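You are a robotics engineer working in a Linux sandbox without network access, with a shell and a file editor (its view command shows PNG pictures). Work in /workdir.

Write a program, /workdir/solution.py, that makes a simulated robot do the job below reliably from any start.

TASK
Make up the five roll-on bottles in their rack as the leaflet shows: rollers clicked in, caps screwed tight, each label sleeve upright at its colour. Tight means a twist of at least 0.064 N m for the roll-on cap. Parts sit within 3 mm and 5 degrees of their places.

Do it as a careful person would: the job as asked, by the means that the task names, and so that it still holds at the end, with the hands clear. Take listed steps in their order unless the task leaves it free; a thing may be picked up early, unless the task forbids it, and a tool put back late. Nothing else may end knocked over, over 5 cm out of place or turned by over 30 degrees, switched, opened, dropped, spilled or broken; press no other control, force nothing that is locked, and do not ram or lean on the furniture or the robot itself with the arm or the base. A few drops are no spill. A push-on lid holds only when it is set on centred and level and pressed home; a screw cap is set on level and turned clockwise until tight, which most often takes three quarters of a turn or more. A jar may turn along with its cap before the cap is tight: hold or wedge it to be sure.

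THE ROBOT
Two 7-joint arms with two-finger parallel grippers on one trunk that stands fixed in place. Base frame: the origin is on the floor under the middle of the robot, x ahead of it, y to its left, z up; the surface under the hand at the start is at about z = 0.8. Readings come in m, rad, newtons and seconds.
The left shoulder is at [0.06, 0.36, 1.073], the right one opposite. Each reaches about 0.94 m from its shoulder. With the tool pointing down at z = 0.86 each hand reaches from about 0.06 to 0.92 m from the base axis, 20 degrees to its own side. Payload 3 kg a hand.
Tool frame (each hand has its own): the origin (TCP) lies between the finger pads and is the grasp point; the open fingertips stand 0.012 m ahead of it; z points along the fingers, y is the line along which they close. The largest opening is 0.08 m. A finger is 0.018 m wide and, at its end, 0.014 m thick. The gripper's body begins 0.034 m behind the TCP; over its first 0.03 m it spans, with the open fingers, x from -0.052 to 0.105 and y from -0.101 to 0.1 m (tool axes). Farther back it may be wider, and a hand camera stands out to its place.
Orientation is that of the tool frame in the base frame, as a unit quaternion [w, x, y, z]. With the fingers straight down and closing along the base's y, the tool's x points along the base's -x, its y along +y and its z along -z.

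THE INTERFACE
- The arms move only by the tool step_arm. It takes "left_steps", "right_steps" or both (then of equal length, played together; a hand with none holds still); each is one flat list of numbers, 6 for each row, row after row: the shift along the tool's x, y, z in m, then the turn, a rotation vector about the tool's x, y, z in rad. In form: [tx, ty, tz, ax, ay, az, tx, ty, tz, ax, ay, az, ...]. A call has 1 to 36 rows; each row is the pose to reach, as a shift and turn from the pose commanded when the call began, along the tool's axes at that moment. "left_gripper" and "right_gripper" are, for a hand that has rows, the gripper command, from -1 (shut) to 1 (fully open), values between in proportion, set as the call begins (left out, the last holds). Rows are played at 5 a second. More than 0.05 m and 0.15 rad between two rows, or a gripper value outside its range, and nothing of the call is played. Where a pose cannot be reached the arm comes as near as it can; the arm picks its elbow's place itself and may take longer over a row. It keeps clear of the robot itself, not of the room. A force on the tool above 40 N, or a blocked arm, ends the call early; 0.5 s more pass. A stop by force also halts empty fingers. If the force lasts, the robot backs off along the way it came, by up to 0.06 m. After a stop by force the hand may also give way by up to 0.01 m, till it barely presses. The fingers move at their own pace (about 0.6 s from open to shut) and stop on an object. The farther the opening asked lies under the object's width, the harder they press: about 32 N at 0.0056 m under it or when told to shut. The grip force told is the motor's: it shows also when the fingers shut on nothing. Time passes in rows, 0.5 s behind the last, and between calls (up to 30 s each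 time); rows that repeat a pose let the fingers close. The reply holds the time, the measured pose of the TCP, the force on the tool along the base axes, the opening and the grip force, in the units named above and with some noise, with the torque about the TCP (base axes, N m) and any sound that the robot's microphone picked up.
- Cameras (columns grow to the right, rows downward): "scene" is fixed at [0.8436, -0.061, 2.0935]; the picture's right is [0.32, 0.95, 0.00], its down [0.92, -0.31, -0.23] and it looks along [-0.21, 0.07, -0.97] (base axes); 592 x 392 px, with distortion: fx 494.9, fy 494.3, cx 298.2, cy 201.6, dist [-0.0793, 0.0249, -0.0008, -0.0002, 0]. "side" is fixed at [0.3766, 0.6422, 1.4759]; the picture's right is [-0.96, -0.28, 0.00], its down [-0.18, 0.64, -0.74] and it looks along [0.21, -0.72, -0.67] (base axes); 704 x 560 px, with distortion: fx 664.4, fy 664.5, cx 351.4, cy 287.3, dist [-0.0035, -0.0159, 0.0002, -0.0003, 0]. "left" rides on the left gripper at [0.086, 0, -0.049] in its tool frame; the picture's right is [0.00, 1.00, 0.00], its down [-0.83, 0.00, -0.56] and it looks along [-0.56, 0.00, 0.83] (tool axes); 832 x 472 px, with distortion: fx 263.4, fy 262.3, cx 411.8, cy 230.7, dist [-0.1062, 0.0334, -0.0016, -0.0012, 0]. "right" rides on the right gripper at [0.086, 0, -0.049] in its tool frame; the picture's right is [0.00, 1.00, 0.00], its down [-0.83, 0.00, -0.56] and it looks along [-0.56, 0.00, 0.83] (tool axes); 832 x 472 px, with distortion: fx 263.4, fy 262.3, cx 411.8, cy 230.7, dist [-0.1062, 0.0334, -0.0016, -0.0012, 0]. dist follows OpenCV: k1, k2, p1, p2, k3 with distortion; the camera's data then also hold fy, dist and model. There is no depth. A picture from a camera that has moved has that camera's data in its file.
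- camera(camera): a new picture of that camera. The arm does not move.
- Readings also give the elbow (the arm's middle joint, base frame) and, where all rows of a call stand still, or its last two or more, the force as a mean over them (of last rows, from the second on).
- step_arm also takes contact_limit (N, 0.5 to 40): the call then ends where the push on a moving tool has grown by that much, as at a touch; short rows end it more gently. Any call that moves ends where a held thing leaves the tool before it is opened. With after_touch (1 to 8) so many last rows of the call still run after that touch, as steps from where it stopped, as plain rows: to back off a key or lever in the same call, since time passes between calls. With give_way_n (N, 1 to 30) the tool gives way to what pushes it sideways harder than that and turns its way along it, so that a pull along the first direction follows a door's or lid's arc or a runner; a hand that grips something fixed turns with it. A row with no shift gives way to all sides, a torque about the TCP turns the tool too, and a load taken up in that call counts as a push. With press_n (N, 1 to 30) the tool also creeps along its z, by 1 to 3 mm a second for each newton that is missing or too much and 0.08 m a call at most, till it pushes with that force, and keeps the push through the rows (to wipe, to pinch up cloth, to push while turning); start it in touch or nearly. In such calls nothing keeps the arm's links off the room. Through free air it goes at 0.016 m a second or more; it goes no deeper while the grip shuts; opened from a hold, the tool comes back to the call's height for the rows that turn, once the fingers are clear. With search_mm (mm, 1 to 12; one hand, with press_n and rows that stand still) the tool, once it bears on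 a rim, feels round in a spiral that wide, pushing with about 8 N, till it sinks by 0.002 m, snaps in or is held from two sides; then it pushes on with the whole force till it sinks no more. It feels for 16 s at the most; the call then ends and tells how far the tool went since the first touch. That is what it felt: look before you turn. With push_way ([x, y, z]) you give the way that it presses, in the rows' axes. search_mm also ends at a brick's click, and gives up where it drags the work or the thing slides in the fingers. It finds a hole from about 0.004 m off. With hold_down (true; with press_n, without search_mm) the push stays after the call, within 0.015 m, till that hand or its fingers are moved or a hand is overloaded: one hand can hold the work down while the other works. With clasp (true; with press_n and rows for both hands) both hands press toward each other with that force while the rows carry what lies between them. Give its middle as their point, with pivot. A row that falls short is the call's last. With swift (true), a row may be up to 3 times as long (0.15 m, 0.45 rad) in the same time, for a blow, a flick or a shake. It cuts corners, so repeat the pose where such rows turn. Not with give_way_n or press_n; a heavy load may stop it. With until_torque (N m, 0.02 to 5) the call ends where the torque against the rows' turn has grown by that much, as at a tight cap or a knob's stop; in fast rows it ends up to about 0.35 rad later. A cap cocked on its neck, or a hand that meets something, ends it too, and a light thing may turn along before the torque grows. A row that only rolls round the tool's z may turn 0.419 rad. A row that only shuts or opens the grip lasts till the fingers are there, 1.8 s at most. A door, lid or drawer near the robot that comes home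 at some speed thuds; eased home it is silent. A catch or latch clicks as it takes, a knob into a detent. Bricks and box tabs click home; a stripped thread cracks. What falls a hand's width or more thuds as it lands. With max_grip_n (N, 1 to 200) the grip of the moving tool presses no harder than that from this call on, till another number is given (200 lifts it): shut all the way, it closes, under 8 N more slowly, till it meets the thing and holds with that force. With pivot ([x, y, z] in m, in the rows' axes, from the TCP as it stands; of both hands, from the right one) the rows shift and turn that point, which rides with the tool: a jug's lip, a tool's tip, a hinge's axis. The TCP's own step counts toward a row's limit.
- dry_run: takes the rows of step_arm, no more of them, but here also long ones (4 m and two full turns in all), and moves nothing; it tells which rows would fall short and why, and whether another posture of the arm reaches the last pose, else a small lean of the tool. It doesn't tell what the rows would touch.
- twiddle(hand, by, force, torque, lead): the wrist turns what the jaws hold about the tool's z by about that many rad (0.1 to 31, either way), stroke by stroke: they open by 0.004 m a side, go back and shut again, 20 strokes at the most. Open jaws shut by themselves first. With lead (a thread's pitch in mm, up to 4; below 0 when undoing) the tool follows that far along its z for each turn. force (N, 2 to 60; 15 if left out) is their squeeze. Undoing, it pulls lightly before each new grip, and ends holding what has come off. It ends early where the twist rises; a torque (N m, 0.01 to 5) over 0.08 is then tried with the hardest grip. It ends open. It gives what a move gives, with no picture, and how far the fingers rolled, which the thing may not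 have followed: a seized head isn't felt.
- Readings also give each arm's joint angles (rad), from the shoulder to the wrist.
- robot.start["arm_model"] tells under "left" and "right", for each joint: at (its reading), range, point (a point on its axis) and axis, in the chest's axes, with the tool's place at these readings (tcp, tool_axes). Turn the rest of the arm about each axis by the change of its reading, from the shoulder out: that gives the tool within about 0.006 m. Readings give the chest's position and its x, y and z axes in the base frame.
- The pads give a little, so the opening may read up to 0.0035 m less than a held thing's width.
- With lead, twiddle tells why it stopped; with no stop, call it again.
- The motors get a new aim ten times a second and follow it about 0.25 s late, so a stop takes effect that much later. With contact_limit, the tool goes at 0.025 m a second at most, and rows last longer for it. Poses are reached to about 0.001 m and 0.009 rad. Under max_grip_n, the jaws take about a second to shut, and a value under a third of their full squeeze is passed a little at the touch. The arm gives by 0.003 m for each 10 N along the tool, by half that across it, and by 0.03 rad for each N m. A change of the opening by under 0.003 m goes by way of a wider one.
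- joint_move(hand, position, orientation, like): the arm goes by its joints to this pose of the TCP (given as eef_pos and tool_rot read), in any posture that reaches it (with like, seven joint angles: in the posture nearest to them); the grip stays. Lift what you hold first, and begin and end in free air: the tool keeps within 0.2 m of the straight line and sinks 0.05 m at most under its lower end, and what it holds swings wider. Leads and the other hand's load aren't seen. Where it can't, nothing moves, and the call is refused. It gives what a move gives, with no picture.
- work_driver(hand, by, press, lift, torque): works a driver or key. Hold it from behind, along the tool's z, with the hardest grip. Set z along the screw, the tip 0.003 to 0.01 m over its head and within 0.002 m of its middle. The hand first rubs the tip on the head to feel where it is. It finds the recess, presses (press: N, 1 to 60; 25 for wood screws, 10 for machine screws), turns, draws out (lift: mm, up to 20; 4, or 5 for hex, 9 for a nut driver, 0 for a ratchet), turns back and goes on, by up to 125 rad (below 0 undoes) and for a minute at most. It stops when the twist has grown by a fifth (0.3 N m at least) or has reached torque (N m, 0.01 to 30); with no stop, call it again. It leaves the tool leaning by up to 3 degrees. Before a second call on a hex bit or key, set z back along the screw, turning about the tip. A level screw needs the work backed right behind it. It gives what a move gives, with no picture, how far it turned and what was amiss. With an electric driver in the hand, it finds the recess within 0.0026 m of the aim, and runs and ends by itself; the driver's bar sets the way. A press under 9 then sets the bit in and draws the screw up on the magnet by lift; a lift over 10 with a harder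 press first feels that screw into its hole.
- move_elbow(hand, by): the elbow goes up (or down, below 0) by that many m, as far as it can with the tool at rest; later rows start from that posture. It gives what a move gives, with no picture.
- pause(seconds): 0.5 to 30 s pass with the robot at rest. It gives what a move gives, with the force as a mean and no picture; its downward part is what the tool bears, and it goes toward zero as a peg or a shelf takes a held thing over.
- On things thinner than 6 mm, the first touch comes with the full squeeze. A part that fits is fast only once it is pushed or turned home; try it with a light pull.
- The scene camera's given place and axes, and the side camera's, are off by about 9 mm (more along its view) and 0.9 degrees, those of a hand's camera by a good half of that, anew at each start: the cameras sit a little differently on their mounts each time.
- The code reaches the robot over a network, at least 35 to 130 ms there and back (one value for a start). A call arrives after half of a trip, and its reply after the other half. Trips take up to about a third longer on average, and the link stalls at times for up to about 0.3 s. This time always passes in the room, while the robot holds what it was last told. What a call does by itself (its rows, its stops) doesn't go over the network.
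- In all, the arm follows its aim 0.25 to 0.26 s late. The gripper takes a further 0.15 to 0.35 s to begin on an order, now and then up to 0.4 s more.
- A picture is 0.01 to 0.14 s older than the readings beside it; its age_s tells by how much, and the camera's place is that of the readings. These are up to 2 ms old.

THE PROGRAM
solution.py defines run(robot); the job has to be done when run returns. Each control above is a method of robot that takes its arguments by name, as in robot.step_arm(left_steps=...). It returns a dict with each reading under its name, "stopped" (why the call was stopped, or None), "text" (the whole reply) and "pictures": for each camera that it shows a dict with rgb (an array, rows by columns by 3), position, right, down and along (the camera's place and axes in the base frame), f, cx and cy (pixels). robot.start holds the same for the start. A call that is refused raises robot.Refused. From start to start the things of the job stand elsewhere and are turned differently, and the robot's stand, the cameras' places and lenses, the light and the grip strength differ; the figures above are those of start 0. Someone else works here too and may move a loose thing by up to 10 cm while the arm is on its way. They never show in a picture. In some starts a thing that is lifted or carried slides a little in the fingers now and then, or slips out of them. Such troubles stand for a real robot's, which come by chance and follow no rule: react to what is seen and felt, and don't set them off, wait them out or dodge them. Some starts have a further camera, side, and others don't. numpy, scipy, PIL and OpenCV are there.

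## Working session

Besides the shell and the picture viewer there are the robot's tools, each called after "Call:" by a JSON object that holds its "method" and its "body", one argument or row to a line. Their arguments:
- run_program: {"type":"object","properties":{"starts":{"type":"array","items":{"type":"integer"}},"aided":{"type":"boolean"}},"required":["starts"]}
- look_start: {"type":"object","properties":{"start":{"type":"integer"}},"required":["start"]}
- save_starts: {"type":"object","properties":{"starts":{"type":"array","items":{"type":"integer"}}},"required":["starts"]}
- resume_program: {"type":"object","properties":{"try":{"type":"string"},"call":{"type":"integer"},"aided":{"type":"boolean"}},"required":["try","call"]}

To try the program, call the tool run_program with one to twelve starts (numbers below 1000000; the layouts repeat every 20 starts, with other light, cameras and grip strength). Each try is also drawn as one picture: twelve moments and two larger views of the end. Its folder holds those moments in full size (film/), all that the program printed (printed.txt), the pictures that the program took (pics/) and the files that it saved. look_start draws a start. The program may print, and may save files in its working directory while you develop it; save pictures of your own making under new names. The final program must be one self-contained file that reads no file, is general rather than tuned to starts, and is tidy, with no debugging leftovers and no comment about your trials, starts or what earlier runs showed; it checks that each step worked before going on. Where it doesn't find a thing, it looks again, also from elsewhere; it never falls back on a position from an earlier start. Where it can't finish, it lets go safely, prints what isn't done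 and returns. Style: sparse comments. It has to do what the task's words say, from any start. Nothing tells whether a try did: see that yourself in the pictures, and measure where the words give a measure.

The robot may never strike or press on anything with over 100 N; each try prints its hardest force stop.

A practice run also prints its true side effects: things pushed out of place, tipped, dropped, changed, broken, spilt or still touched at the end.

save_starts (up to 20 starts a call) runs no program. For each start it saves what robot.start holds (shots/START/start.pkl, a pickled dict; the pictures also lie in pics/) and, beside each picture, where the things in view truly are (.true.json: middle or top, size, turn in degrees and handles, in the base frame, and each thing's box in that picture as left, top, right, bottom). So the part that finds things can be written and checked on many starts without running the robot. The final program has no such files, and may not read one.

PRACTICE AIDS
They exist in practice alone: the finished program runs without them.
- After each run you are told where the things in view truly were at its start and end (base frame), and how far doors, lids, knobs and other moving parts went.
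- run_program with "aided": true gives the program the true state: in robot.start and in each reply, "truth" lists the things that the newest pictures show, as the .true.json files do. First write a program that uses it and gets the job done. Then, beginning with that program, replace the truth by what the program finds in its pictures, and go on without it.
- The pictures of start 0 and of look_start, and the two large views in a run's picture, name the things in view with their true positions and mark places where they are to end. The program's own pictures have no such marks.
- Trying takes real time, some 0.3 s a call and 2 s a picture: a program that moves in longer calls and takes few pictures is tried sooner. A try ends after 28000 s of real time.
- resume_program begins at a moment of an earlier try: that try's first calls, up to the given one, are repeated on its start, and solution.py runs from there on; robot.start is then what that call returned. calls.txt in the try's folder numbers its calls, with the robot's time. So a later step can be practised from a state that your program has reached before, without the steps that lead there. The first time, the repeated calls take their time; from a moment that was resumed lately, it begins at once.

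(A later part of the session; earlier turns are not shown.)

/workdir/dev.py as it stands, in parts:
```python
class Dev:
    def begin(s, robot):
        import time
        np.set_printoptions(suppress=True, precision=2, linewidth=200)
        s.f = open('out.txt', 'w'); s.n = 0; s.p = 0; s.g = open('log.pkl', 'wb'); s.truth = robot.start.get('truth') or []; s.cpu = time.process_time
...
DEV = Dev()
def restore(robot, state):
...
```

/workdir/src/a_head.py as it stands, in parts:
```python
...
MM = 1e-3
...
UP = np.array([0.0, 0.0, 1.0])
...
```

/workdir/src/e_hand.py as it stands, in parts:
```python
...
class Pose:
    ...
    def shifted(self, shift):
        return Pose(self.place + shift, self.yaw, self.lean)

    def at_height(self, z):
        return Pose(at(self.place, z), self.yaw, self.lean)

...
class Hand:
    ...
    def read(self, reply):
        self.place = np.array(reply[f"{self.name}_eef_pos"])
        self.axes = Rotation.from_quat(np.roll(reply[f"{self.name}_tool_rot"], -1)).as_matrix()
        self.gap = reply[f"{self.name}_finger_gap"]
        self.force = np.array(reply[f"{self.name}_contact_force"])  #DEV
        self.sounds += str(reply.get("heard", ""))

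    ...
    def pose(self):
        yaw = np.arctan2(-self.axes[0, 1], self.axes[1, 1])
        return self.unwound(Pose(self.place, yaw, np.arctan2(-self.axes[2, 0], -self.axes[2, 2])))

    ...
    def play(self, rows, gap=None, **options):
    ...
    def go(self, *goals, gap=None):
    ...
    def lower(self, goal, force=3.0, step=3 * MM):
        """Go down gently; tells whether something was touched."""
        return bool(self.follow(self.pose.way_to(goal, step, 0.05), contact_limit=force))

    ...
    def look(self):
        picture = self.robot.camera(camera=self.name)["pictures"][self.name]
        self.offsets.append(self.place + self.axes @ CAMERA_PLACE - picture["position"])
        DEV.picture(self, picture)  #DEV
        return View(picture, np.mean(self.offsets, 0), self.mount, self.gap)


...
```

```bash
cd /workdir && cat src/d_parts.py src/f_bench.py
```

```text
class Shape:
    """A solid of revolution: outline and rims as (radius, height) in mm, grip height, usual share of visible edges."""

    def __init__(self, outline, rims, grip, agreement):
        self.outline, self.rims = np.array(outline) * MM, np.array(rims) * MM
        self.radius, self.height = self.outline.max(0)
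        self.grip, self.agreement = grip * MM, agreement
        flank = []
        for low, high in zip(self.outline, self.outline[1:]):
            count = int(round(np.linalg.norm(high - low) / self.height * 14))
            flank += [[*(low + (high - low) * (k + 0.5) / count), *unit(high - low)] for k in range(count)]
        self.flank = np.array(flank)

    def radius_at(self, height):
        return np.interp(height, self.outline[:, 1], self.outline[:, 0])


SLEEVE = Shape([(14.5, 0), (14.5, 26)], [(14.5, 0), (14.5, 26), (12.5, 26)], grip=24, agreement=0.8)
SHAPES = {
    "bottle": Shape([(10.6, 0), (12, 1.5), (12, 51.6), (9.5, 57), (9.5, 68)], [(11.4, 1), (12, 51.6), (7.3, 68)],
                    grip=48, agreement=0.66),
    "roller": Shape([(5.1, 0), (6.3, 2), (6.3, 7.9), (7.8, 8), (7.8, 17.4), (6.5, 20.7), (4.5, 21.1), (4, 22),
                     (3.3, 22.8), (2.4, 23.4), (0.9, 24)], [(5.1, 0), (7.8, 8), (4.9, 20.7)],
                    grip=20.5, agreement=0.77),
    "cap": Shape([(11.8, 0), (12, 30.5), (10.5, 32)], [(11.8, 0), (12, 30.5), (10.5, 32)], grip=24, agreement=0.8),
    **{colour: SLEEVE for colour in HUES},
}
FREEDOM = np.diag([MM] * 3 + [0.05] * 3)


@dataclass(eq=False)
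class Part:
    kind: str
    foot: np.ndarray
    axis: np.ndarray = field(default_factory=UP.copy)

    @property
    def shape(self):
        return SHAPES[self.kind]

    @property
    def name(self):
        return f"{self.kind} sleeve" if self.kind in HUES else self.kind

    @property
    def standing(self):
        return abs(self.axis[2]) > 0.9

    @property
    def middle(self):
        return self.along(self.shape.height / 2)

    def along(self, height):
        return self.foot + self.axis * height

    def moved(self, shift, turn=(0, 0, 0)):
        axis = turned(turn) @ self.axis
        return Part(self.kind, self.middle + shift - axis * self.shape.height / 2, axis)

    def reversed(self):
        return Part(self.kind, self.along(self.shape.height), -self.axis)

    def distance(self, points):
        offset = points - self.foot
        height = offset @ self.axis
        radial = np.linalg.norm(offset - height[..., None] * self.axis, axis=-1) - self.shape.radius_at(height)
        return np.maximum(radial, np.maximum(-height, height - self.shape.height))

    def overlaps(self, other):
        return self.distance(np.vstack([other.surface(), other.middle])).min() < -3 * MM

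    def hides(self, eye, points, margin=1.5 * MM):
        rays = unit(points - eye)
        nearest = rays @ (self.middle - eye)
        size = np.hypot(self.shape.height / 2, self.shape.radius) + margin
        close = np.sum((self.middle - eye) ** 2) - nearest ** 2 < size ** 2
        depths = np.minimum(nearest[close, None] + np.linspace(-size, size, 30),
                            np.linalg.norm(points[close] - eye, axis=-1, keepdims=True))
        close[close] = (self.distance(eye + rays[close, None] * depths[..., None]) < margin).any(-1)
        return close

    def around(self, eye, angles):
        """Directions square to the axis, at the given angles from the side that faces the eye."""
        side = unit(np.cross(self.axis, eye - self.foot))[..., None, :]
        return np.cos(angles)[:, None] * np.cross(side, self.axis) + np.sin(angles)[:, None] * side

    def surface(self):
        radial = self.around(self.foot + [0.3, 0.2, 1], np.arange(12) * np.pi / 6)
        heights = np.linspace(0, self.shape.height - MM, int(self.shape.height / (12 * MM)) + 2)
        return np.vstack([self.along(z + MM) + self.shape.radius_at(z) * radial for z in heights])

    def contour(self, eye):
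        """Points of the edges seen from the eye, with their tangents and outward directions."""
        above = (eye - self.foot) @ self.axis
        away = np.linalg.norm(eye - self.along(above))
        r, z, dr, dz = self.shape.flank.T
        cosine = (r + dr / dz * (above - z)) / away
        r, z, dr, dz = np.tile(self.shape.flank[abs(cosine) < 1], (2, 1)).T[..., None]
        radial = self.around(eye, np.outer([-1, 1], np.arccos(cosine[abs(cosine) < 1])).ravel())
        edges = [(self.along(z) + r * radial, dr * radial + dz * self.axis, dz * radial - dr * self.axis)]
        radial = self.around(eye, np.arange(20) * np.pi / 10)
        edges += [(self.along(z) + r * radial, np.cross(self.axis, radial), radial) for r, z in self.shape.rims]
        points, tangents, outward = map(np.concatenate, zip(*edges))
        seen = ~self.hides(eye, points, -0.3 * MM)
        return points[seen], tangents[seen], outward[seen]

    def patches(self, eye):
        """Points on the side that faces the eye, and points just beside the part."""
        heights = np.repeat([0.25, 0.5, 0.75, 0.95], 4) * self.shape.height
        radii = self.shape.radius_at(heights)[:, None]
        core = self.foot[..., None, :] + heights[:, None] * self.axis
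        return (core + (radii - 1.2 * MM) * self.around(eye, np.tile([-0.9, -0.3, 0.3, 0.9], 4)),
                core[..., ::2, :] + (self.shape.radius + 6 * MM) * self.around(eye, np.tile([-1.57, 1.57], 4)))


def resting(kind, spots, axis):
    shape = SHAPES[kind]
    return Part(kind, spots if axis[2] else spots + UP * shape.radius - axis * shape.height / 2, axis)


def colour_match(views, part, others=()):
    """How much the part's place, and the place beside it, have the part's colour."""
    total, weight = [0, 0], [0, 0]
    for view in views:
        for k, points in enumerate(part.patches(view.eye)):
            seen = view.shows(points, others)
            total[k] = total[k] + (view.sample(part.kind, view.project(points)) * seen).sum(-1)
            weight[k] = weight[k] + seen.sum(-1)
    return total[0] / (weight[0] + 1), total[1] / (weight[1] + 1)


def visible_contours(views, part, others):
    for view in views:
        points, tangents, outward = part.contour(view.eye)
        seen = view.shows(points, others)
        if seen.mean() > 0.25:
            yield view, points[seen], *view.across(points[seen], tangents[seen], outward[seen])


def alignments(views, part, shifts, others, count):
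    """The part shifted to the few places where its edges meet the most contrast, each with its score."""
    contrast = [np.zeros((len(shifts), 1))]
    for view, points, _, across in visible_contours(views, part, others):
        pixels = view.project(points + shifts[:, None])
        step = view.sample("rgb", pixels + 1.2 * across) - view.sample("rgb", pixels - 1.2 * across)
        contrast.append(np.sqrt(np.minimum(np.linalg.norm(step, axis=-1), 90)))
    colour = colour_match(views, Part(part.kind, part.foot + shifts, part.axis))[0]
    score = np.hstack(contrast).mean(1) * (0.5 + colour)
    for _ in range(count):
        best = shifts[score.argmax()]
        yield score.max(), part.moved(best)
        score[np.linalg.norm(shifts - best, axis=1) < 2.5 * MM] = 0


def fit_part(views, part, freedom, others=()):
    """Fit the part's edges; each row of freedom is an allowed shift and turn. A true match scores about 1."""
    for reach in (3, 2, 1.5):
        edges = [(view, points, across, *view.edges(pixels, across, reach))
                 for view, points, pixels, across in visible_contours(views, part, others)]
        if sum(edge[4].sum() for edge in edges) < 10:
            return part, 0.0

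        def errors(x):
            change = x[:-1] @ freedom
            turn, middle = turned(change[3:]), part.middle
            return np.concatenate([
                ((view.project((points - middle) @ turn.T + middle + change[:3]) - found) * across).sum(1)[good] + x[-1]
                for view, points, across, found, good in edges] + [x[:-1] * 0.05, x[-1:] * 2])

        fit = least_squares(errors, np.zeros(len(freedom) + 1), loss="cauchy", f_scale=reach / 4, max_nfev=15)
        part = part.moved(*np.split(fit.x[:-1] @ freedom, 2))
    return part, (abs(fit.fun[:-len(fit.x)]) < 0.7).sum() / sum(len(edge[1]) for edge in edges) / part.shape.agreement


def best_fit(views, part, shifts, turns, freedom, others=(), count=3):
    """The best match among the part's present pose and the most promising of the shifted and turned ones."""
    guesses = [guess for turn in turns for guess in alignments(views, part.moved(0, turn), shifts, others, count)]
    fits = []
    for guess in [part] * (count > 1) + [guess for _, guess in sorted(guesses, key=lambda pair: -pair[0])[:count]]:
        found, agreement = fit_part(views, guess, freedom, others)
        inside, beside = colour_match(views, found, others)
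        fits.append((found, agreement * ramp(inside - 0.5 * beside, 0.05, 0.3)))
    return max(fits, key=lambda fit: fit[1] - 0.12 * ramp(np.linalg.norm(fit[0].foot - part.foot), MM, 3 * MM))


def locate(views, part, others=(), span=9 * MM, count=3):
    """The part's exact place on the table near the given one, and how well it matches there."""
    shifts = grid((-span, -span), (span, span), span / 7, 0).reshape(-1, 3)
    shifts += np.outer(shifts @ part.axis, part.axis) * part.shape.height / 0.07
    turns, freedom = ((0,), FREEDOM[:2]) if part.standing else ((-0.15, 0, 0.15), FREEDOM[[0, 1, 5]])
    return best_fit(views, part, shifts, np.outer(turns, UP), freedom, others, count)


def locate_slid(views, part, tool):
    """The pose of a part that may have slid down between the pads of a tool with these axes."""
    shifts = np.outer(np.arange(-14, 3, 0.5) * MM, UP)
    return best_fit(views, part, shifts, np.zeros((1, 3)), np.array([FREEDOM[2], tool[:, 1] @ FREEDOM[:3]]), count=6)


def locate_swung(views, part, tool):
    """The pose of a part that may have shifted and swung any way between the pads."""
    shifts = grid((-14 * MM, -14 * MM), (14 * MM, 14 * MM), MM, 0).reshape(-1, 3)[:, [0, 2, 1]] @ tool.T
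    turns = np.outer(np.linspace(-0.6, 0.6, 17), tool[:, 1])
    return best_fit(views, part, shifts, turns, np.vstack([FREEDOM[:3], tool[:, 1] @ FREEDOM[3:]]))


def candidates(views, kind, spots, axes, count, others):
    """The likeliest places of a part, by colour, among spots on the table."""
    matches = [colour_match(views, resting(kind, spots, axis), others) for axis in axes]
    scores = np.array([inside - 0.8 * beside for inside, beside in matches])
    for _ in range(count):
        if not scores.size or scores.max() < 0.2:
            break
        way, spot = np.unravel_index(scores.argmax(), scores.shape)
        yield resting(kind, spots[spot], axes[way])
        scores[np.ix_(np.array(axes) @ axes[way] > 0.5, apart(spots, spots[spot]) < 18 * MM)] = 0


def lettering(view, sleeve):
    """The print on the third of a sleeve that faces the camera, which holds its word once."""
    radial = sleeve.around(view.eye, np.arange(-32, 32) * np.pi / 96)
    points = sleeve.along(np.linspace(7, 19, 25)[:, None, None] * MM) + sleeve.shape.radius * radial
    shade = view.sample("rgb", view.project(points)).mean(-1) + 1
    shade /= shade[[0, 1, -2, -1]].mean(0)
    shade -= shade.mean(1, keepdims=True)
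    return shade / (np.linalg.norm(shade) + 1e-9)


def resemblance(print_a, print_b):
    return max((print_a * np.roll(print_b, shift, (0, 1))).sum() for shift in product(range(-3, 4), range(64)))


def closedness(view, cap, others):
    """Above zero if the cap's top shows an even face, below zero if it shows a hollow."""
    top = cap.along(cap.shape.height)
    face = top + np.vstack([r * MM * cap.around(view.eye, np.arange(12) * np.pi / 6) for r in (2.5, 5, 7.5)])
    facing = unit(view.eye - top) @ cap.axis
    dim, bright = np.percentile(view.sample("rgb", view.project(face)).mean(-1), (10, 90)) + 0.5
    return (dim / bright - 0.55) * max(0, facing - 0.3) * view.shows(face, others).all()


@dataclass
class Leaflet:
    foot: np.ndarray
    yaw: float

    def surface(self, half_width, height, step):
        y, z, _ = grid((-half_width, 0), (half_width, height), step, 0).reshape(-1, 3).T
        return self.foot[..., None, :] + np.c_[z * LEAFLET_SLOPE, y, z] @ spin(self.yaw).T

    def distance(self, point):
        return (self.foot - point) @ spin(self.yaw)[:, 0]

    def covers(self, points):
        local = (points - self.foot) @ spin(self.yaw)
        return (local[..., 0] > -5 * MM) & (abs(local[..., 1]) < LEAFLET_HALF_WIDTH)


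def fit_leaflet(views, rack):
    """The leaning plane behind the rack on which the views show the same print."""
    feet = rack.top - UP * RACK_HEIGHT + np.outer(np.arange(0.035, 0.2, 1.5 * MM), [1, 0, 0])
    fits = []
    for yaw in np.radians(np.arange(-4, 5)):
        points = Leaflet(feet, yaw).surface(0.17, 0.2, 0.008)
        seen = np.array([view.shows(points) for view in views])
        detail = np.array([view.sample("detail", view.project(points)) for view in views]) * seen
        energy = (detail ** 2).sum(0)
        match = (detail.sum(0) ** 2 - energy).sum(1) / ((energy * (seen.sum(0) - 1)).sum(1) + 1e-6)
        fits.append((match.max(), Leaflet(feet[match.argmax()], yaw)))
    return max(fits, key=lambda fit: fit[0])[1]


def nearest(views, point, count):
    return sorted(views, key=lambda view: np.linalg.norm(view.eye - point))[:count]


def in_plain_view(view, part, others):
    return view.shows(part.patches(view.eye)[0], others).mean() > 0.8


class Bench:
    """What is known of the things on the table."""

    def __init__(self, rack, views):
        self.rack, self.table = rack, rack.top[2] - RACK_HEIGHT
        self.colours, self.leaflet = label_colours(views, rack), fit_leaflet(views, rack)
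        self.placed, self.finished, self.prints = [[] for _ in HOLES], set(), {}
        self.loose, self.bumps, self.clutter, self.ground = [], [], np.zeros((0, 3)), np.zeros((0, 3))

    def seated(self, step, hole, rack=None):
        foot = at((rack or self.rack).hole(hole), self.table + SEATS[step])
        return Part(self.colours[hole] if step == "sleeve" else step, foot)

    def parts(self, but=None, full_rack=None):
        """All parts but those at the given one's place, with a full rack in place of the real one if given."""
        racked = [self.seated(step, hole, full_rack) for hole in HOLES
                  for step in (SEATS if full_rack else self.placed[hole])]
        return [part for part in self.loose + racked if but is None or apart(part.middle, but.middle) > 8 * MM]

    def obstacles(self, but=None, full_rack=None):
        fixed = [(full_rack or self.rack).surface(), self.leaflet.surface(LEAFLET_HALF_WIDTH, 0.3, 0.012), self.clutter]
        return np.vstack(fixed + self.bumps + [part.surface() for part in self.parts(but, full_rack)])

    def note_placed(self, step, hole):
        self.placed[hole].append(step)
        self.finished.discard((step, hole))

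    def to_do(self):
        return [(step, hole) for step, hole in product(SEATS, HOLES)
                if step not in self.placed[hole] or (step, hole) not in self.finished]

    def seat_match(self, views, step, hole):
        """How well the views show the part in its seat; NaN if they do not show the seat."""
        seat = self.seated(step, hole)
        others = self.parts(seat)
        views = nearest([view for view in views if in_plain_view(view, seat, others)], seat.foot, 3)
        return fit_part(views, seat, FREEDOM[:2], others)[1] * colour_match(views, seat, others)[0] if views else np.nan

    def missing(self):
        kinds = [part.kind for part in self.parts()]
        return [kind for kind in SHAPES for _ in range((1 if kind in HUES else 5) - kinds.count(kind))]

    def find_rack(self, views):
        """Update the rack's pose, searching afresh if it has been moved; tells whether it was found."""
        def fitted(guess):
            fits = (fit_rack(view, guess, self.parts()) for view in nearest(views, guess.top, 3)) if guess else ()
            return next(filter(None, fits), None)

        rack = fitted(self.rack) or fitted(search_rack(views, self.rack.top[2]))
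        DEV.log('rack', rack and (rack.top - self.rack.top) * 1e3, rack and np.degrees(rack.yaw - self.rack.yaw))  #DEV
        self.rack = rack or self.rack
        return rack is not None

    def review_rack(self, views):
        """Note parts that have left the rack, and missing ones that have fallen into their seat."""
        for hole, steps in enumerate(self.placed):
            while steps and self.seat_match(views, steps[-1], hole) < 0.17:
                DEV.log('LEFT RACK', hole, steps)  #DEV
                steps.pop()
            for step in list(SEATS)[len(steps):][:1]:
                if self.seated(step, hole).kind in self.missing() and self.seat_match(views, step, hole) > 0.5:
                    DEV.log('FELL IN', hole, step)  #DEV
                    self.note_placed(step, hole)

    def inset(self, spots):
        """How far the spots lie inside the stretch of table on which things have stood."""
        hull = cv2.convexHull(self.ground[:, :2].astype(np.float32))
        return np.array([cv2.pointPolygonTest(hull, tuple(spot[:2]), True) for spot in spots])

    def find_parts(self, views, fallen_too):
        spots = grid((0.4, -0.6), (0.92, 0.62), 4 * MM, self.table).reshape(-1, 3)
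        spots = spots[(self.rack.distance(spots) > 4 * MM) & ~self.leaflet.covers(spots)]
        shown = [part for part in self.loose if any(in_plain_view(view, part, self.parts(part)) for view in views)]
        self.loose = [part for part in self.loose if part not in shown]
        self.add_parts(views, shown, 0.7)
        searches = [(spots, [UP])]
        if fallen_too and self.missing():
            near = spots[(self.inset(spots) > -0.03) & (cKDTree(self.clutter).query(spots)[0] > CLUTTER_HEIGHT + MM)]
            searches += [(self.rack.surface(), [UP]), (np.vstack([near, self.rack.surface()]), HEADINGS)]
        for least in (0.85, 0.7):
            self.add_parts(views, [part for search in searches for part in self.guess_parts(views, *search)], least)
        if not fallen_too or "cap" not in self.missing():
            self.find_clutter(views, spots)
        self.ground = np.vstack([self.ground, self.rack.surface()] + [part.surface() for part in self.loose])

    def find_clutter(self, views, spots):
        for height in (CLUTTER_HEIGHT, 2 * MM):
            spots = spots[mean_likeness(views, "grey", spots[:, None] + UP * height, self.parts()) > 0.7]
        tops = spots + UP * CLUTTER_HEIGHT
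        for part in self.loose:
            tops = tops[part.distance(tops) > 6 * MM]
        self.clutter = (tops + grid((-3 * MM, -3 * MM), (3 * MM, 3 * MM), 6 * MM, 0)[:, :, None]).reshape(-1, 3)

    def guess_parts(self, views, spots, axes):
        for kind, count in Counter(self.missing()).items():
            shape, upright = SHAPES[kind], axes[0][2] > 0
            tall = shape.height if upright else 2 * shape.radius
            front = [[-0.7 * shape.radius, 0, z * tall] for z in (0.3, 0.8)]
            likely = spots[mean_likeness(views, kind, spots[:, None] + front, self.parts()) > 0.2]
            others = self.parts() if upright else ()
            yield from candidates(views, kind, likely, axes, 4 + 2 * count + len(axes) // 2, others)

    def add_parts(self, views, guesses, least):
        found = [locate(nearest(views, part.foot, 4), part, self.parts(), count=1) for part in guesses]
        for part, match in sorted(found, key=lambda pair: -pair[1]):
            if match > 0.45 and part.kind in self.missing() and self.has_place_for(part):
                part, match = locate(nearest(views, part.foot, 4), part, self.parts(), 3 * MM, 1)
                DEV.log('found', part.kind, part.foot * 1e3, part.axis, least, match)  #DEV
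                if match > least + 0.04 * (not part.standing):
                    self.loose.append(part.reversed() if self.lies_other_way(views, part) else part)

    def has_place_for(self, part):
        clear = part.middle[2] > self.rack.top[2] or self.rack.distance(part.middle) > part.shape.radius - 3 * MM
        return clear and not any(other.overlaps(part) for other in self.parts())

    def lies_other_way(self, views, part):
        """Tell the ends of a lying cap apart by its hollow, and those of a sleeve by its print."""
        def evidence(way):
            if part.kind == "cap":
                return sum(closedness(view, way, others) for view in views)
            clear = nearest([view for view in views if in_plain_view(view, way, others)], way.middle, 3)
            return sum(resemblance(lettering(view, way), self.prints[way.kind]) for view in clear) / 10

        others, two_faced = self.parts(part), part.kind == "cap" or part.kind in self.prints
        return two_faced and not part.standing and evidence(part.reversed()) > evidence(part) + 0.01

    def disturbed(self, view, near):
        """Whether a part that should be in plain view has gone from its place."""
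        for part in self.loose:
            others = self.parts(part)
            if apart(part.foot, near) < 0.17 and in_plain_view(view, part, others):
                if colour_match([view], part, others)[0] < 0.1:
                    DEV.log('GONE', part.kind, part.foot * 1e3)  #DEV
                    return True
        return False

    def free_spots(self, near):
        """Empty places among the things on the table, the roomiest and nearest first."""
        spots = grid(self.ground.min(0), self.ground.max(0), 0.01, self.table).reshape(-1, 3)
        spots = spots[self.inset(spots) > 0.01]
        obstacles = self.obstacles()
        room = cKDTree(obstacles[:, :2]).query(spots[:, :2])[0]
        worth = np.minimum(room, 0.04) - 0.05 * apart(spots, near)
        return [spots[k] for k in np.argsort(-worth) if room[k] > 0.02]
```

```bash
cd /workdir && cat dev.py exp.py show.sh wedge.py tmp/e4.py; ls runs | tail -30
```

```text
class Dev:
    def begin(s, robot):
        import time
        np.set_printoptions(suppress=True, precision=2, linewidth=200)
        s.f = open('out.txt', 'w'); s.n = 0; s.p = 0; s.g = open('log.pkl', 'wb'); s.truth = robot.start.get('truth') or []; s.cpu = time.process_time
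    def log(s, *a):
        print(f'#{s.n} p{s.p-1}', *[round(float(x), 2) if isinstance(x, (float, np.floating)) else x for x in a], file=s.f, flush=True)
    def dump(s, *a):
        import pickle
        pickle.dump(a, s.g); s.g.flush()
    def picture(s, hand, pic):
        s.n += 1; s.p += 1
        s.dump('pic', s.n, hand.name, {**pic, 'rgb': None}, np.mean(hand.offsets, 0), hand.mount.copy(), hand.gap, hand.place, hand.axes, hand.load and vars(hand.load))
    def checkpoint(s, job):
        b = job.bench
        s.dump('state', s.n, dict(rack=vars(b.rack), table=b.table, colours=b.colours, leaflet=vars(b.leaflet), placed=b.placed, finished=b.finished, loose=[vars(p) for p in b.loose], clutter=b.clutter, ground=b.ground, prints=b.prints,
               mounts=[h.mount for h in job.hands], offsets=[np.mean(h.offsets, 0) for h in job.hands], active=job.hands.index(job.active)))
    def call(s, hand, d, o):
        s.n += 1; P = hand.pose; T = d.get('truth') or []
        near = lambda t: np.hypot(*(np.array(t['centre']) - P.place)[:2]) < .02 and 'rack' not in t['name']
        tr = ['%s%s y%d t%d' % (t['name'][-4:], np.round((t['centre'] - P.place) * 1e3).astype(int), t['yaw'], t['tilt']) for t in T if near(t)]
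        tr += ['MOVED %s%s y%d t%d' % (t['name'], t['centre'], t['yaw'], t['tilt']) for t in T if not near(t) and not any(u['name'] == t['name'] and np.linalg.norm(np.subtract(u['centre'], t['centre'])) < .0025 for u in s.truth)]
        s.truth = s.truth + [t for t in T if t not in s.truth and not near(t)] + [t for t in T if near(t) and hand.load is None and t not in s.truth]
        ex = [l[:230].replace("the force on the tool changed by as much as was asked; the commanded pose now lies on the row's line, as far along as the tool got", 'CONTACT') for l in d['text'].split('\n') if not l.startswith(('time', 'left_', 'right_', 'chest', 'left joints', 'right joints'))]
        print(f'   {s.n} t{d["time"]:.0f}', hand.name[0], np.round(P.place * 1e3, 1), '%.2f %.2f' % (P.yaw, P.lean), 'F', hand.force, 'T', d[hand.name + '_torque'][2], 'g%.1f' % (hand.gap * 1e3),
              *[f'{k[:5]}={v}' for k, v in o.items() if not k.startswith(hand.name)], *ex, *tr, file=s.f, flush=True)


DEV = Dev()


def restore(robot, state):
    job = Job(robot); b = job.bench = Bench.__new__(Bench)
    b.rack = Rack(**state['rack']); b.leaflet = Leaflet(**state['leaflet']); b.loose = [Part(**p) for p in state['loose']]; b.bumps = []; b.prints = state.get('prints', {})
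    for k in ('table', 'colours', 'clutter', 'ground'): setattr(b, k, state[k])
    b.placed = state.get('placed', state.get('done')); b.finished = state.get('finished', {(s, h) for h in range(5) for s in b.placed[h]})
    for h, m, o in zip(job.hands, state['mounts'], state['offsets']): h.mount = m; h.offsets = [o] * 20
    job.active = job.hands[state['active']]
    return job
# usage: python exp.py file.py [run call] -> solution.py = dev build + STATE (last checkpoint at or before call) + file (redefines run; job=restore(robot,STATE))
import sys,glob,pickle
s=''.join(open(f).read() for f in sorted(glob.glob('src/*.py')))+open('dev.py').read()+'\n'
if len(sys.argv)>2:
    f=open(f'runs/{sys.argv[2]}/log.pkl','rb');st=None
    while f.peek():
        r=pickle.load(f)
        if r[0]=='state' and r[1]<=int(sys.argv[3]): st=r
    print('state of call',st[1]);s+=f'import pickle\nSTATE=pickle.loads({pickle.dumps(st[2])!r})\n'
s+=open(sys.argv[1]).read()
open('solution.py','w').write(s); compile(s,'s','exec')
#!/bin/bash
# show.sh run from to [width]
awk -v a=$2 -v b=$3 '{n=$1; sub("#","",n); if (n+0>=a && n+0<=b) print}' runs/$1/out.txt | sed -E 's/ +/ /g; s/ T \S+//; s/\[ /[/g; s/conta=3.0/c/; s/stopped in row [0-9]+ \(\w+ hand\)://' | cut -c1-${4:-170}
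import glob,re,sys,numpy as np
R=[]
for d in sorted(glob.glob('runs/'+sys.argv[1]+'_*')):
    L=[l.split('MOVED')[0] for l in open(d+'/out.txt').read().split('\n') if l[:1]==' ']
    for k,l in enumerate(L[:-3]):
        if 'press' in l and 'press' not in L[k+1]:
            j=k
            while 'press' in L[j]: j-=1
            g=lambda l:re.search(r'\[ *(\S+) +(\S+) +([\d.]+) *\] (\S+)',l).groups()
            b=re.search(r'ttle\[[^]]*\] y(-?\d+) t(\d+)',L[k+1]);c=re.search(r' cap\[[^]]*\] y(-?\d+)',l)
            b2=re.search(r'ttle\[[^]]*\] y(-?\d+) t(\d+)',L[k+2])
            if b and b2: R.append((d[5:],int(l.split()[0]),int(b.group(2)),(int(b2.group(1))-int(b.group(1))+180)%360-180,round(float(g(L[j])[2])-float(g(l)[2])-(float(g(L[j])[3])-float(g(l)[3]))*.477,1),c and round((np.degrees(float(g(l)[3]))-int(c.group(1)))%180),float(re.search(r' g([\d.]+)',l).group(1)),re.search(r'press=(\d+)',L[j+1]).group(1)))
print(len(R))
for r in R:
    if r[2]>=2 or abs(r[3])>8: print(r)
print('slide pct',np.percentile([r[4] for r in R],[5,50,90,97,100]))
P=sorted((r[5],r[6]) for r in R if r[5] is not None)
for n in (8,10,12,14,16,18,20,24):
    a=np.radians([p[0]*n for p in P]);g=np.array([p[1] for p in P]);print(n,abs(((g-g.mean())*np.exp(1j*a)).mean()).round(3),abs(np.exp(1j*a).mean()).round(2))

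def run(robot):
    DEV.begin(robot)
    job = Job(robot); hand = job.hands[1]
    last = {}
    call = DEV.call
    def keep(h, d, o): last.update(d); call(h, d, o)
    DEV.call = keep
    def near(n, p): return next((t for t in last['truth'] if t['name'].endswith(n) and apart(t['centre'], p) < .015), None)
    def rel():
        b, c = near('bottle', hand.place), near('cap', hand.place)
        return (c['yaw'] if c else np.degrees(hand.pose.yaw)) - b['yaw'], b['yaw']
    def turn(by, rate, limit, press=28):
        y0 = hand.pose.yaw
        s = hand.play(np.outer(np.r_[np.zeros(4), np.linspace(0, by, int(abs(by) / rate) + 1)], np.eye(6)[5]), press_n=press, until_torque=limit)
        r = rel()
        print('   by %.1f rate %.2f limit %.3f: %s hand %.0f rel %.0f bottle %.0f T %.2f' % (by, rate, limit, 'STOP' if s else 'free', np.degrees(hand.pose.yaw - y0), (r[0] - r0[0] + 180) % 360 - 180, (r[1] - r0[1] + 180) % 360 - 180, last['right_torque'][2]), last.get('heard') or '')
    for k, (x, y) in enumerate([(0.728, -0.127), (0.73, -0.077), (0.7313, -0.027), (0.733, 0.023), (0.734, 0.073)]):
        top = Pose(np.array([x, y, 0.93]), -0.3)
        hand.go(top, gap=0.04)
        top = Pose(at(near('bottle', top.place)['centre'], .93), -0.3)
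        hand.lower(top.at_height(0.8905)); hand.settle(top.at_height(0.8905), 0.5 * MM)
        hand.grip(0); r0 = rel()
        print('cap', y)
        turn(0.5, 0.05, 0.13, 22)
        turn(0.5, 0.05, 0.13, 22)
        if k in (1, 2, 3):
            for limit in (0.045, 0.064, 0.08, 0.11, 0.13):
                turn(-0.8, 0.2, 1, 22); turn(1.4, 0.05, limit, 18)
        turn(0.4, 0.1, 0.2, 30); turn(0.4, 0.1, 0.3, 30)
        hand.play(np.zeros((6, 6)), press_n=1)
        hand.play(np.zeros((10, 6)), 0.042)
        hand.go(hand.pose.at_height(0.93))
023_start27
023_start28
023_start33
023_start37
023_start39
023_start45
023_start64
024_start200
024_start201
024_start202
024_start203
024_start204
024_start205
024_start206
024_start207
024_start208
024_start209
025_start205
026_start205
027_start205
028_start70
028_start71
028_start72
028_start73
028_start74
028_start75
028_start76
028_start77
028_start78
028_start79
```

```bash
cd /workdir && ./show.sh 028_start76 440 485 230; echo; ./show.sh 016_start41 325 350 200
```

```text
 440 t811 l [775.2 168.1 896.6] 1.50 0.01 F [-0.5 0. 0.3] g22.9 ttle[1 0 -55] y-16 t0 sert[0 0 -17] y-29 t0 cap[0 0 -10] y-63 t0
 441 t816 l [775.8 167.8 894.7] -1.70 -0.00 F [0. 1. 7.] g22.9 press=7 until=0.11 ttle[0 0 -53] y-19 t0 sert[0 0 -15] y-32 t0 cap[0 -1 -10] y114 t1
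 442 t817 l [775.1 167.6 895. ] -1.70 -0.00 F [0.8 0.8 1.5] g22.9 press=1 ttle[0 0 -53] y-19 t1 sert[0 -1 -15] y-32 t1 cap[0 -1 -10] y114 t1
#442 p93 stroke 3.2 [775.1 167.6 895. ] None
 443 t819 l [775.1 167.6 895. ] -1.70 -0.00 F [-0.6 0.3 -0.7] g31.3 ttle[0 0 -53] y-19 t0 sert[0 0 -15] y-32 t0 cap[0 0 -10] y114 t0
 444 t824 l [775.3 168.2 894.2] 0.86 -0.01 F [0.3 0.2 0.7] g31.3 ttle[0 0 -52] y-19 t0 sert[0 0 -14] y-32 t0 cap[0 0 -9] y114 t0
 445 t825 l [774.8 167.2 895.5] 1.50 0.00 F [-0.1 0.1 -0.1] g31.3 ttle[0 1 -53] y-19 t0 sert[0 1 -15] y-32 t0 cap[0 1 -10] y114 t0
 446 t826 l [775.6 167.9 894.2] 1.50 0.00 F [0.7 0.1 0.1] g31.3 ttle[-1 0 -52] y-19 t0 sert[-1 0 -14] y-32 t0 cap[-1 0 -9] y114 t0
 447 t828 l [775.6 167.9 894.3] 1.50 0.00 F [-1.2 0.1 0.1] g23.2 ttle[-1 0 -52] y-19 t0 sert[0 0 -14] y-32 t0 cap[0 0 -9] y114 t0
 448 t833 l [776. 167.5 892.6] -1.70 0.00 F [-0.9 -0.4 6.9] g23.2 press=7 until=0.11 ttle[0 1 -51] y-24 t1 sert[0 1 -13] y-37 t1 cap[0 1 -10] y-69 t1
 449 t835 l [776.1 167.4 892.8] -1.70 -0.00 F [-0.4 -0.6 0.2] g23.2 press=1 ttle[0 1 -51] y-24 t0 sert[0 1 -13] y-37 t0 cap[0 1 -9] y-69 t1
#449 p93 stroke 6.39 [776.1 167.4 892.8] None
 450 t836 l [776.2 167.4 892.8] -1.70 -0.00 F [0.6 -0.2 0.2] g31.1 ttle[1 1 -51] y-24 t0 sert[1 1 -13] y-37 t0 cap[1 1 -10] y-70 t0
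 451 t841 l [775.5 167.5 892.8] 0.86 0.00 F [0.2 -0.5 -0.5] g31.1 ttle[2 1 -51] y-24 t0 sert[2 1 -13] y-37 t0 cap[2 1 -10] y-70 t0
 452 t843 l [775.4 168.2 893. ] 1.50 0.00 F [-0.5 0.7 0. ] g31.1 ttle[2 0 -51] y-24 t0 sert[2 0 -13] y-37 t0 cap[2 0 -10] y-70 t0
 453 t844 l [775.4 168.1 893.1] 1.50 0.00 F [-0.1 0. 0.7] g31.1 ttle[2 0 -51] y-24 t0 sert[2 0 -13] y-37 t0 cap[2 0 -10] y-70 t0
 454 t846 l [774.9 167.4 893.2] 1.50 0.00 F [0.3 0.4 -0.3] g22.9 ttle[1 1 -51] y-24 t1 sert[0 1 -13] y-37 t1 cap[0 1 -9] y-70 t1
 455 t850 l [776.1 168.3 891. ] -1.71 0.00 F [0.6 0.4 5.3] g22.9 press=7 until=0.11 ttle[0 0 -49] y-27 t1 sert[0 -1 -11] y-40 t1 cap[0 -1 -9] y106 t0
 456 t852 l [775.5 168. 891.2] -1.71 0.00 F [0.8 0.4 3.7] g22.9 press=1 ttle[0 -1 -49] y-27 t0 sert[0 -1 -11] y-40 t0 cap[0 -1 -9] y106 t0
#456 p93 stroke 9.6 [775.5 168. 891.2] None
 457 t854 l [775.3 168. 890.8] -1.71 0.00 F [0. -0.5 0.3] g31.1 ttle[0 0 -49] y-27 t0 sert[0 0 -11] y-40 t0 cap[0 0 -9] y106 t0
 458 t858 l [775. 167.4 891.3] 0.86 0.00 F [0.5 0.7 -0.5] g31.1 ttle[0 1 -49] y-27 t0 sert[0 1 -11] y-40 t0 cap[0 1 -9] y106 t0
 459 t860 l [775.6 167.1 891.8] 1.49 -0.00 F [-0.1 -0.2 -0.2] g31.1 ttle[-1 1 -50] y-27 t0 sert[-1 1 -12] y-40 t0 cap[-1 1 -10] y106 t0
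 460 t861 l [775.1 167.6 891.7] 1.50 -0.00 F [0.7 -0.3 0.5] g31.1 ttle[0 0 -50] y-27 t0 sert[0 0 -12] y-40 t0 cap[0 0 -10] y106 t0
 461 t863 l [775.1 167.5 891.7] 1.50 0.01 F [0.9 -0.3 0.1] g22.8 ttle[0 1 -50] y-27 t0 sert[0 1 -12] y-40 t0 cap[0 1 -10] y106 t0
 462 t868 l [776.8 167.1 889.5] -1.69 -0.00 F [0.8 0.7 0.7] g23.3 press=18 until=0.11  the torque grew by the amount asked; the commanded pose is now the measured one ttle[0 1 -47] y-37 t1 sert[0 0 -9] y-50 t1 cap[0 0 -8] y-77 t1
 463 t871 l [778.6 167. 887. ] -1.79 -0.00 F [-6.3 2.1 23.4] g22.7 press=22 until=0.1265 ttle[-1 1 -45] y-42 t2 sert[0 0 -7] y-55 t2 cap[0 0 -7] y-84 t2
 464 t872 l [777.6 167.3 887.4] -1.79 -0.00 F [0. 1.2 1.1] g22.7 press=1 ttle[-1 1 -45] y-42 t1 sert[0 1 -7] y-55 t1 cap[0 1 -6] y-84 t1
#464 p93 stroke 12.88 [777.6 167.3 887.4] None
 465 t874 l [777.6 167.3 887.3] -1.79 -0.00 F [0.1 0.4 -0.5] g30.5 ttle[1 0 -44] y-43 t4 sert[3 0 -6] y-55 t4 cap[3 0 -6] y-84 t4
 466 t879 l [776.1 167.7 888.4] 0.74 -0.00 F [0.5 0.3 -1.1] g30.5 ttle[0 0 -45] y102 t4 sert[-2 2 -7] y89 t4 cap[-2 2 -6] y61 t4
 467 t881 l [774.9 167.4 890.1] 1.50 0.00 F [0.8 -0.2 -0.8] g30.5 ttle[0 1 -45] y145 t5 sert[-3 0 -7] y132 t5 cap[-3 0 -6] y104 t5
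 468 t882 l [775.3 167.4 890.6] 1.50 -0.00 F [-0.1 0. -1. ] g30.5 ttle[0 1 -45] y145 t4 sert[-3 0 -7] y132 t4 cap[-3 0 -6] y104 t4
 469 t884 l [775.3 167.4 890.5] 1.50 -0.00 F [0.2 -1.4 -0.6] g22.8 ttle[1 0 -45] y145 t1 sert[0 0 -7] y132 t1 cap[0 0 -6] y104 t1
 470 t886 l [777.2 167.4 887.5] 1.30 -0.00 F [-0.4 0. 2.5] g22.6 press=18 until=0.11  the torque grew by the amount asked; the commanded pose is now the measured one ttle[1 0 -45] y140 t1 sert[0 0 -7] y127 t1 cap[0 0 -6] y93 t1
 471 t888 l [778.1 167.3 887.3] 1.29 -0.01 F [-1. -0.8 3.6] g22.6 press=22 until=0.1265  the torque grew by the amount asked; the commanded pose is now the measured one ttle[0 0 -45] y139 t0 sert[0 0 -7] y126 t0 cap[0 0 -7] y92 t0
#471 p93 stroke 13.1 [778.1 167.3 887.3]  the torque grew by the amount asked; the commanded pose is now the measured one
 472 t891 l [779. 167.4 886.8] 1.29 -0.00 F [1. 0.2 -0.3] g47.0 ttle[-7 2 -44] y140 t6 sert[-11 3 -6] y127 t6 cap[-11 3 -6] y93 t6
 473 t892 l [775.3 166.9 922.2] 1.29 -0.01 F [-0.2 0.3 0. ] g47.5 ttle[-10 2 -45] y140 t2 sert[-11 3 -7] y127 t2 cap[-11 3 -7] y93 t2
 474 t894 l [775.3 166.9 921.8] 1.29 -0.01 F [-0.9 0.3 -0.3] g23.1 ttle[1 -1 -46] y140 t1 sert[0 0 -8] y127 t1 cap[0 0 -7] y92 t1
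 475 t896 l [775.1 168.4 907.4] 1.29 0.00 F [0.6 0. -0.1] g23.1 conta=3  CONTACT ttle[1 0 -45] y140 t1 sert[0 0 -7] y127 t1 cap[0 0 -7] y92 t1
#475 p93 proud cap -0.7
 476 t899 l [775.6 167.9 923.1] -0.00 -0.01 F [1.1 -0.4 -0.2] g49.8 ttle[-2 12 -45] y66 t2 sert[-1 13 -7] y53 t2 cap[-1 13 -7] y19 t2
#477 p94 rack [-2.05 1.3 0. ] 1.13
#477 p94 seated cap 1 0.02
#477 p94 SETBACK the cap does not look right
 478 t900 l [775.6 167.7 922.9] 0.00 -0.01 F [-0.5 -0.3 -0.3] g54.0 ttle[-2 13 -45] y66 t2 sert[-1 15 -7] y53 t2 cap[-1 15 -7] y19 t2
 479 t904 l [651.1 349.8 968.8] 0.40 0.00 F [0.1 -0.1 -0.8] g79.5 MOVED roll-on bottle[0.639, 0.374, 0.923] y89 t2 MOVED roller insert[0.639, 0.376, 0.961] y76 t2 MOVED roll-on cap[0.639, 0.376, 0.962] y42 t2
 481 t906 l [649.7 209. 970. ] 0.40 0.00 F [-0.4 0. 0.1] g79.5 MOVED roll-on bottle[0.638, 0.234, 0.925] y88 t2 MOVED roller insert[0.638, 0.235, 0.963] y76 t2 MOVED roll-on cap[0.638, 0.235, 0.963] y41 t2
 483 t908 l [650.3 71.5 972.5] 0.40 -0.00 F [0.2 0.7 0.5] g79.5 MOVED roll-on bottle[0.658, 0.125, 0.829] y51 t54 MOVED roller insert[0.672, 0.153, 0.851] y31 t54 MOVED roll-on cap[0.672, 0.153, 0.851] y-4 t54
 485 t910 l [731. 159.9 967. ] 0.00 -0.15 F [-0.1 0.1 0.1] g79.5 MOVED roll-on bottle[0.646, 0.144, 0.812] y-23 t90 MOVED roller insert[0.661, 0.179, 0.812] y-23 t90 MOVED roll-on cap[0.661, 0.179, 0.812] y-23 t90

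 325 t490 l [735.5 198.9 894.2] 1.50 -0.00 F [-0.5 -0.1 0. ] g31.1 ttle[-1 3 -52] y-129 t0 sert[-1 3 -14] y-101 t0
 326 t491 l [735.1 200.9 895.7] 1.50 -0.00 F [0.1 0. -0.3] g31.1 ttle[0 1 -54] y-129 t0 sert[0 1 -16] y-101 t0
 327 t493 l [735.1 200.9 895.8] 1.50 -0.00 F [0.2 0.4 0.4] g22.9 ttle[0 1 -54] y-129 t0 sert[0 1 -16] y-101 t0
 328 t498 l [735.8 200.7 894. ] -1.70 -0.00 F [-2.3 0.9 7.6] g22.8 press=7 until=0.11 ttle[0 0 -52] y-130 t1 sert[0 0 -14] y-102 t1
 329 t500 l [735.7 200.7 894.1] -1.70 -0.00 F [-0.6 1. 0.3] g22.8 press=1 ttle[0 0 -52] y-130 t1 sert[0 0 -14] y-102 t1
#329 p75 stroke 6.39 [735.7 200.7 894.1] None
 330 t501 l [735.7 201. 893. ] -1.70 -0.00 F [0.1 0.2 -0.7] g30.5 ttle[0 1 -51] y-130 t0 sert[0 1 -13] y-102 t0
 331 t506 l [734.2 200.4 893.5] 0.86 -0.00 F [0. 0.5 0.6] g30.5 ttle[2 2 -51] y-130 t0 sert[2 2 -13] y-102 t0
 332 t508 l [735.3 200.5 893.8] 1.50 0.01 F [-0.3 0. 1.5] g30.5 ttle[1 2 -52] y-130 t0 sert[1 2 -14] y-102 t0
 333 t509 l [735.2 200.5 893.8] 1.50 0.01 F [-0.5 0.2 0.4] g23.2 ttle[0 2 -52] y-130 t0 sert[0 2 -14] y-102 t0
 334 t514 l [736. 200.4 892.2] -1.70 -0.00 F [-2. 0.7 7.1] g22.9 press=7 until=0.11 ttle[0 1 -50] y-131 t1 sert[0 0 -12] y-104 t1
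 335 t516 l [735.8 200.4 892.3] -1.70 -0.00 F [-0.5 0.6 -0.3] g22.9 press=1 ttle[0 1 -50] y-131 t1 sert[0 0 -12] y-104 t1
#335 p75 stroke 9.59 [735.8 200.4 892.3] None
 336 t518 l [735.8 200.4 891.8] -1.70 -0.00 F [-0.5 0.1 -0.1] g30.8 ttle[0 1 -50] y-131 t0 sert[0 1 -12] y-104 t0
 337 t522 l [735. 200.5 892.2] 0.86 -0.00 F [0.3 -0.5 -0.1] g30.8 ttle[1 1 -50] y-131 t0 sert[1 1 -12] y-104 t0
 338 t524 l [734.6 200.9 891.9] 1.50 0.00 F [-0.8 -0.3 0.5] g30.8 ttle[1 0 -50] y-131 t0 sert[1 0 -12] y-104 t0
 339 t525 l [735. 199.8 890.6] 1.50 0.00 F [0.6 -0.3 0. ] g30.8 ttle[1 1 -49] y-131 t0 sert[1 1 -11] y-104 t0
 340 t526 l [734.8 200.2 892. ] 1.50 0.00 F [0.7 0. 0.4] g30.8 ttle[1 1 -50] y-131 t0 sert[1 1 -12] y-104 t0
 341 t527 l [734.7 200.1 892. ] 1.50 0.00 F [0.5 -0.3 -0.4] g23.0 ttle[0 1 -50] y-131 t1 sert[0 1 -12] y-104 t1
 342 t533 l [735.8 200.7 887.9] -1.63 0.01 F [-1. -0.7 2.6] g23.0 press=18 until=0.11  the torque grew by the amount asked; the commanded pose is now the measured one ttle[0 0 -46] y-134 t1 sert[0 -1 
#342 p75 stroke 12.72 [735.8 200.7 887.9]  the torque grew by the amount asked; the commanded pose is now the measured one
 343 t534 l [735.8 200.6 887.5] -1.63 0.01 F [-0.1 -0.3 1.4] g30.9 ttle[1 -1 -45] y-134 t3 sert[3 -1 -6] y-106 t3
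 344 t536 l [736.2 200.2 918.9] -1.63 0.00 F [1. -0.9 -0.1] g30.9 ttle[3 -1 -58] y-134 t7 sert[-2 -1 -20] y-106 t7
 345 t538 l [736.1 200.3 918.9] -1.63 0.00 F [0. 0.3 0.8] g22.7 ttle[4 -1 -58] y-134 t5 sert[1 -1 -20] y-106 t5
 346 t539 l [737.4 200.7 919. ] -1.63 0.00 F [-0.7 0.6 -0.2] g22.6 conta=3  CONTACT ttle[4 -2 -57] y-134 t4 sert[1 -2 -19] y-106 t4
#346 p75 proud cap 10.9 snapsnapsnapsnapsnap
 347 t543 l [732.8 200.5 921.9] -0.00 0.01 F [0. 0.3 -0.2] g50.0 MOVED roll-on bottle[0.676, 0.204, 0.832] y-69 t114 MOVED blue label sleeve[0.617, 0.194, 0.813] y141 t0 MOVED roller insert[0.643, 0.2
#348 p76 rack [0.4 0.31 0. ] -0.24
#348 p76 seated cap 0 [0. 0. -1.67] 0.14 0.12
#348 p76 INSTALL left cap 1 [599.68 -134.03 800.1 ] [-0. 0. -1.]
 349 t546 l [598.5 -136.2 921. ] 0.00 0.00 F [0.9 0.3 0.7] g30.8
#350 p77 sight cap [600.05 -133.93 800.1 ] [0.37 0.1 0. ] 1.11
```

```bash
cd /workdir && python - '02[0138]' < wedge.py; python - '028' < wedge.py
```

```text
836
('021_start21', 342, 3, 3, 2.5, None, 23.2, '18')
('023_start45', 501, 4, 142, 2.4, 75, 22.6, '7')
('028_start76', 464, 4, 145, 2.7, 161, 22.7, '18')
('028_start76', 471, 6, 0, 3.1, 162, 22.6, '18')
slide pct [-0.2    0.1    0.4    1.195  7.9  ]
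8 0.02 0.09
10 0.019 0.1
12 0.108 0.03
14 0.007 0.06
16 0.01 0.04
18 0.009 0.04
20 0.022 0.04
24 0.025 0.04
274
('028_start76', 464, 4, 145, 2.7, 161, 22.7, '18')
('028_start76', 471, 6, 0, 3.1, 162, 22.6, '18')
slide pct [-0.2    0.1    0.6    2.862  7.9  ]
8 0.045 0.15
10 0.024 0.16
12 0.121 0.1
14 0.007 0.1
16 0.035 0.13
18 0.007 0.06
20 0.031 0.04
24 0.064 0.04
```

```bash
cd /workdir && cat > tmp/e5.py <<'EOF'

def run(robot):
    DEV.begin(robot)
    job = restore(robot, STATE); hand = job.hands[0]
    hand.play(np.zeros((10, 6)), 0.037)
    hand.look()
    for k in range(5):
        hand.lower(hand.pose.shifted(UP * -3 * MM), 25)
    hand.look()
    hand.play(np.zeros((10, 6)), 0.045)
    hand.go(hand.pose.at_height(0.897))
    hand.look()
    print(open('out.txt').read())
EOF
python exp.py tmp/e5.py 028_start76 471
cat > slide2.py <<'EOF'
import glob,re,sys,numpy as np
for d in sorted(glob.glob('runs/'+sys.argv[1]+'_*')):
    L=[l.split('MOVED')[0] for l in open(d+'/out.txt').read().split('\n') if l[:1]==' ']
    for k,l in enumerate(L[:-3]):
        if 'press' in l and 'press' not in L[k+1]:
            j=k
            while 'press' in L[j]: j-=1
            g=lambda l:re.search(r'\[ *(\S+) +(\S+) +([\d.]+) *\] (\S+)',l).groups()
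            b=re.search(r'ttle\[[^]]*\] y(-?\d+) t(\d+)',L[k+1])
            s=round(float(g(L[j])[2])-float(g(l)[2])-(float(g(L[j])[3])-float(g(l)[3]))*.477,1)
            if s>1.2: print(d[5:],l.split()[0],'slide',s,'z',g(l)[2],'tilt',b and b.group(2),'gap',re.search(r' g([\d.]+)',l).group(1),[re.search(r'press=(\d+)',x).group(1) for x in L[j+1:k+1]])
EOF
python - '02[0138]' < slide2.py
```

```text
state of call 419
020_start28 321 slide 1.3 z 894.4 tilt 0 gap 22.9 ['7', '1']
020_start33 304 slide 1.5 z 889.2 tilt 0 gap 22.8 ['18', '1']
020_start33 500 slide 2.5 z 887.9 tilt 0 gap 23.2 ['18']
021_start21 342 slide 2.5 z 887.8 tilt 3 gap 23.2 ['18', '1']
021_start21 603 slide 1.5 z 890.2 tilt 0 gap 22.9 ['18']
021_start50 432 slide 3.3 z 889.3 tilt 0 gap 23.2 ['18', '1']
021_start50 437 slide 1.3 z 888.8 tilt 0 gap 23.0 ['18']
021_start50 671 slide 1.9 z 889.5 tilt 0 gap 23.2 ['18', '1']
023_start45 501 slide 2.4 z 892.2 tilt 4 gap 22.6 ['7', '1']
023_start45 512 slide 3.0 z 891. tilt 0 gap 22.3 ['7', '1']
028_start70 312 slide 2.2 z 888.6 tilt 0 gap 22.8 ['18', '22']
028_start70 433 slide 2.2 z 888. tilt 0 gap 23.4 ['18', '22']
028_start71 465 slide 1.9 z 887.8 tilt 0 gap 23.1 ['18', '22']
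028_start73 344 slide 2.9 z 887.9 tilt 0 gap 23.1 ['18', '22']
028_start73 469 slide 7.9 z 882.4 tilt 0 gap 22.5 ['18', '22', '1']
028_start73 544 slide 4.3 z 885.6 tilt 0 gap 22.9 ['18', '22']
028_start74 369 slide 2.9 z 887.4 tilt 0 gap 23.0 ['18', '22', '1']
028_start74 495 slide 5.7 z 884. tilt 0 gap 22.4 ['18', '22', '1']
028_start74 554 slide 2.6 z 887.9 tilt 0 gap 23.2 ['18', '22']
028_start74 605 slide 4.7 z 885.5 tilt 0 gap 22.8 ['18', '1']
028_start76 407 slide 3.2 z 886. tilt 0 gap 23.3 ['18', '1']
028_start76 413 slide 3.2 z 887.3 tilt 0 gap 23.2 ['18', '22']
028_start76 464 slide 2.7 z 887.4 tilt 4 gap 22.7 ['18', '22', '1']
028_start76 471 slide 3.1 z 887.3 tilt 6 gap 22.6 ['18', '22']
```

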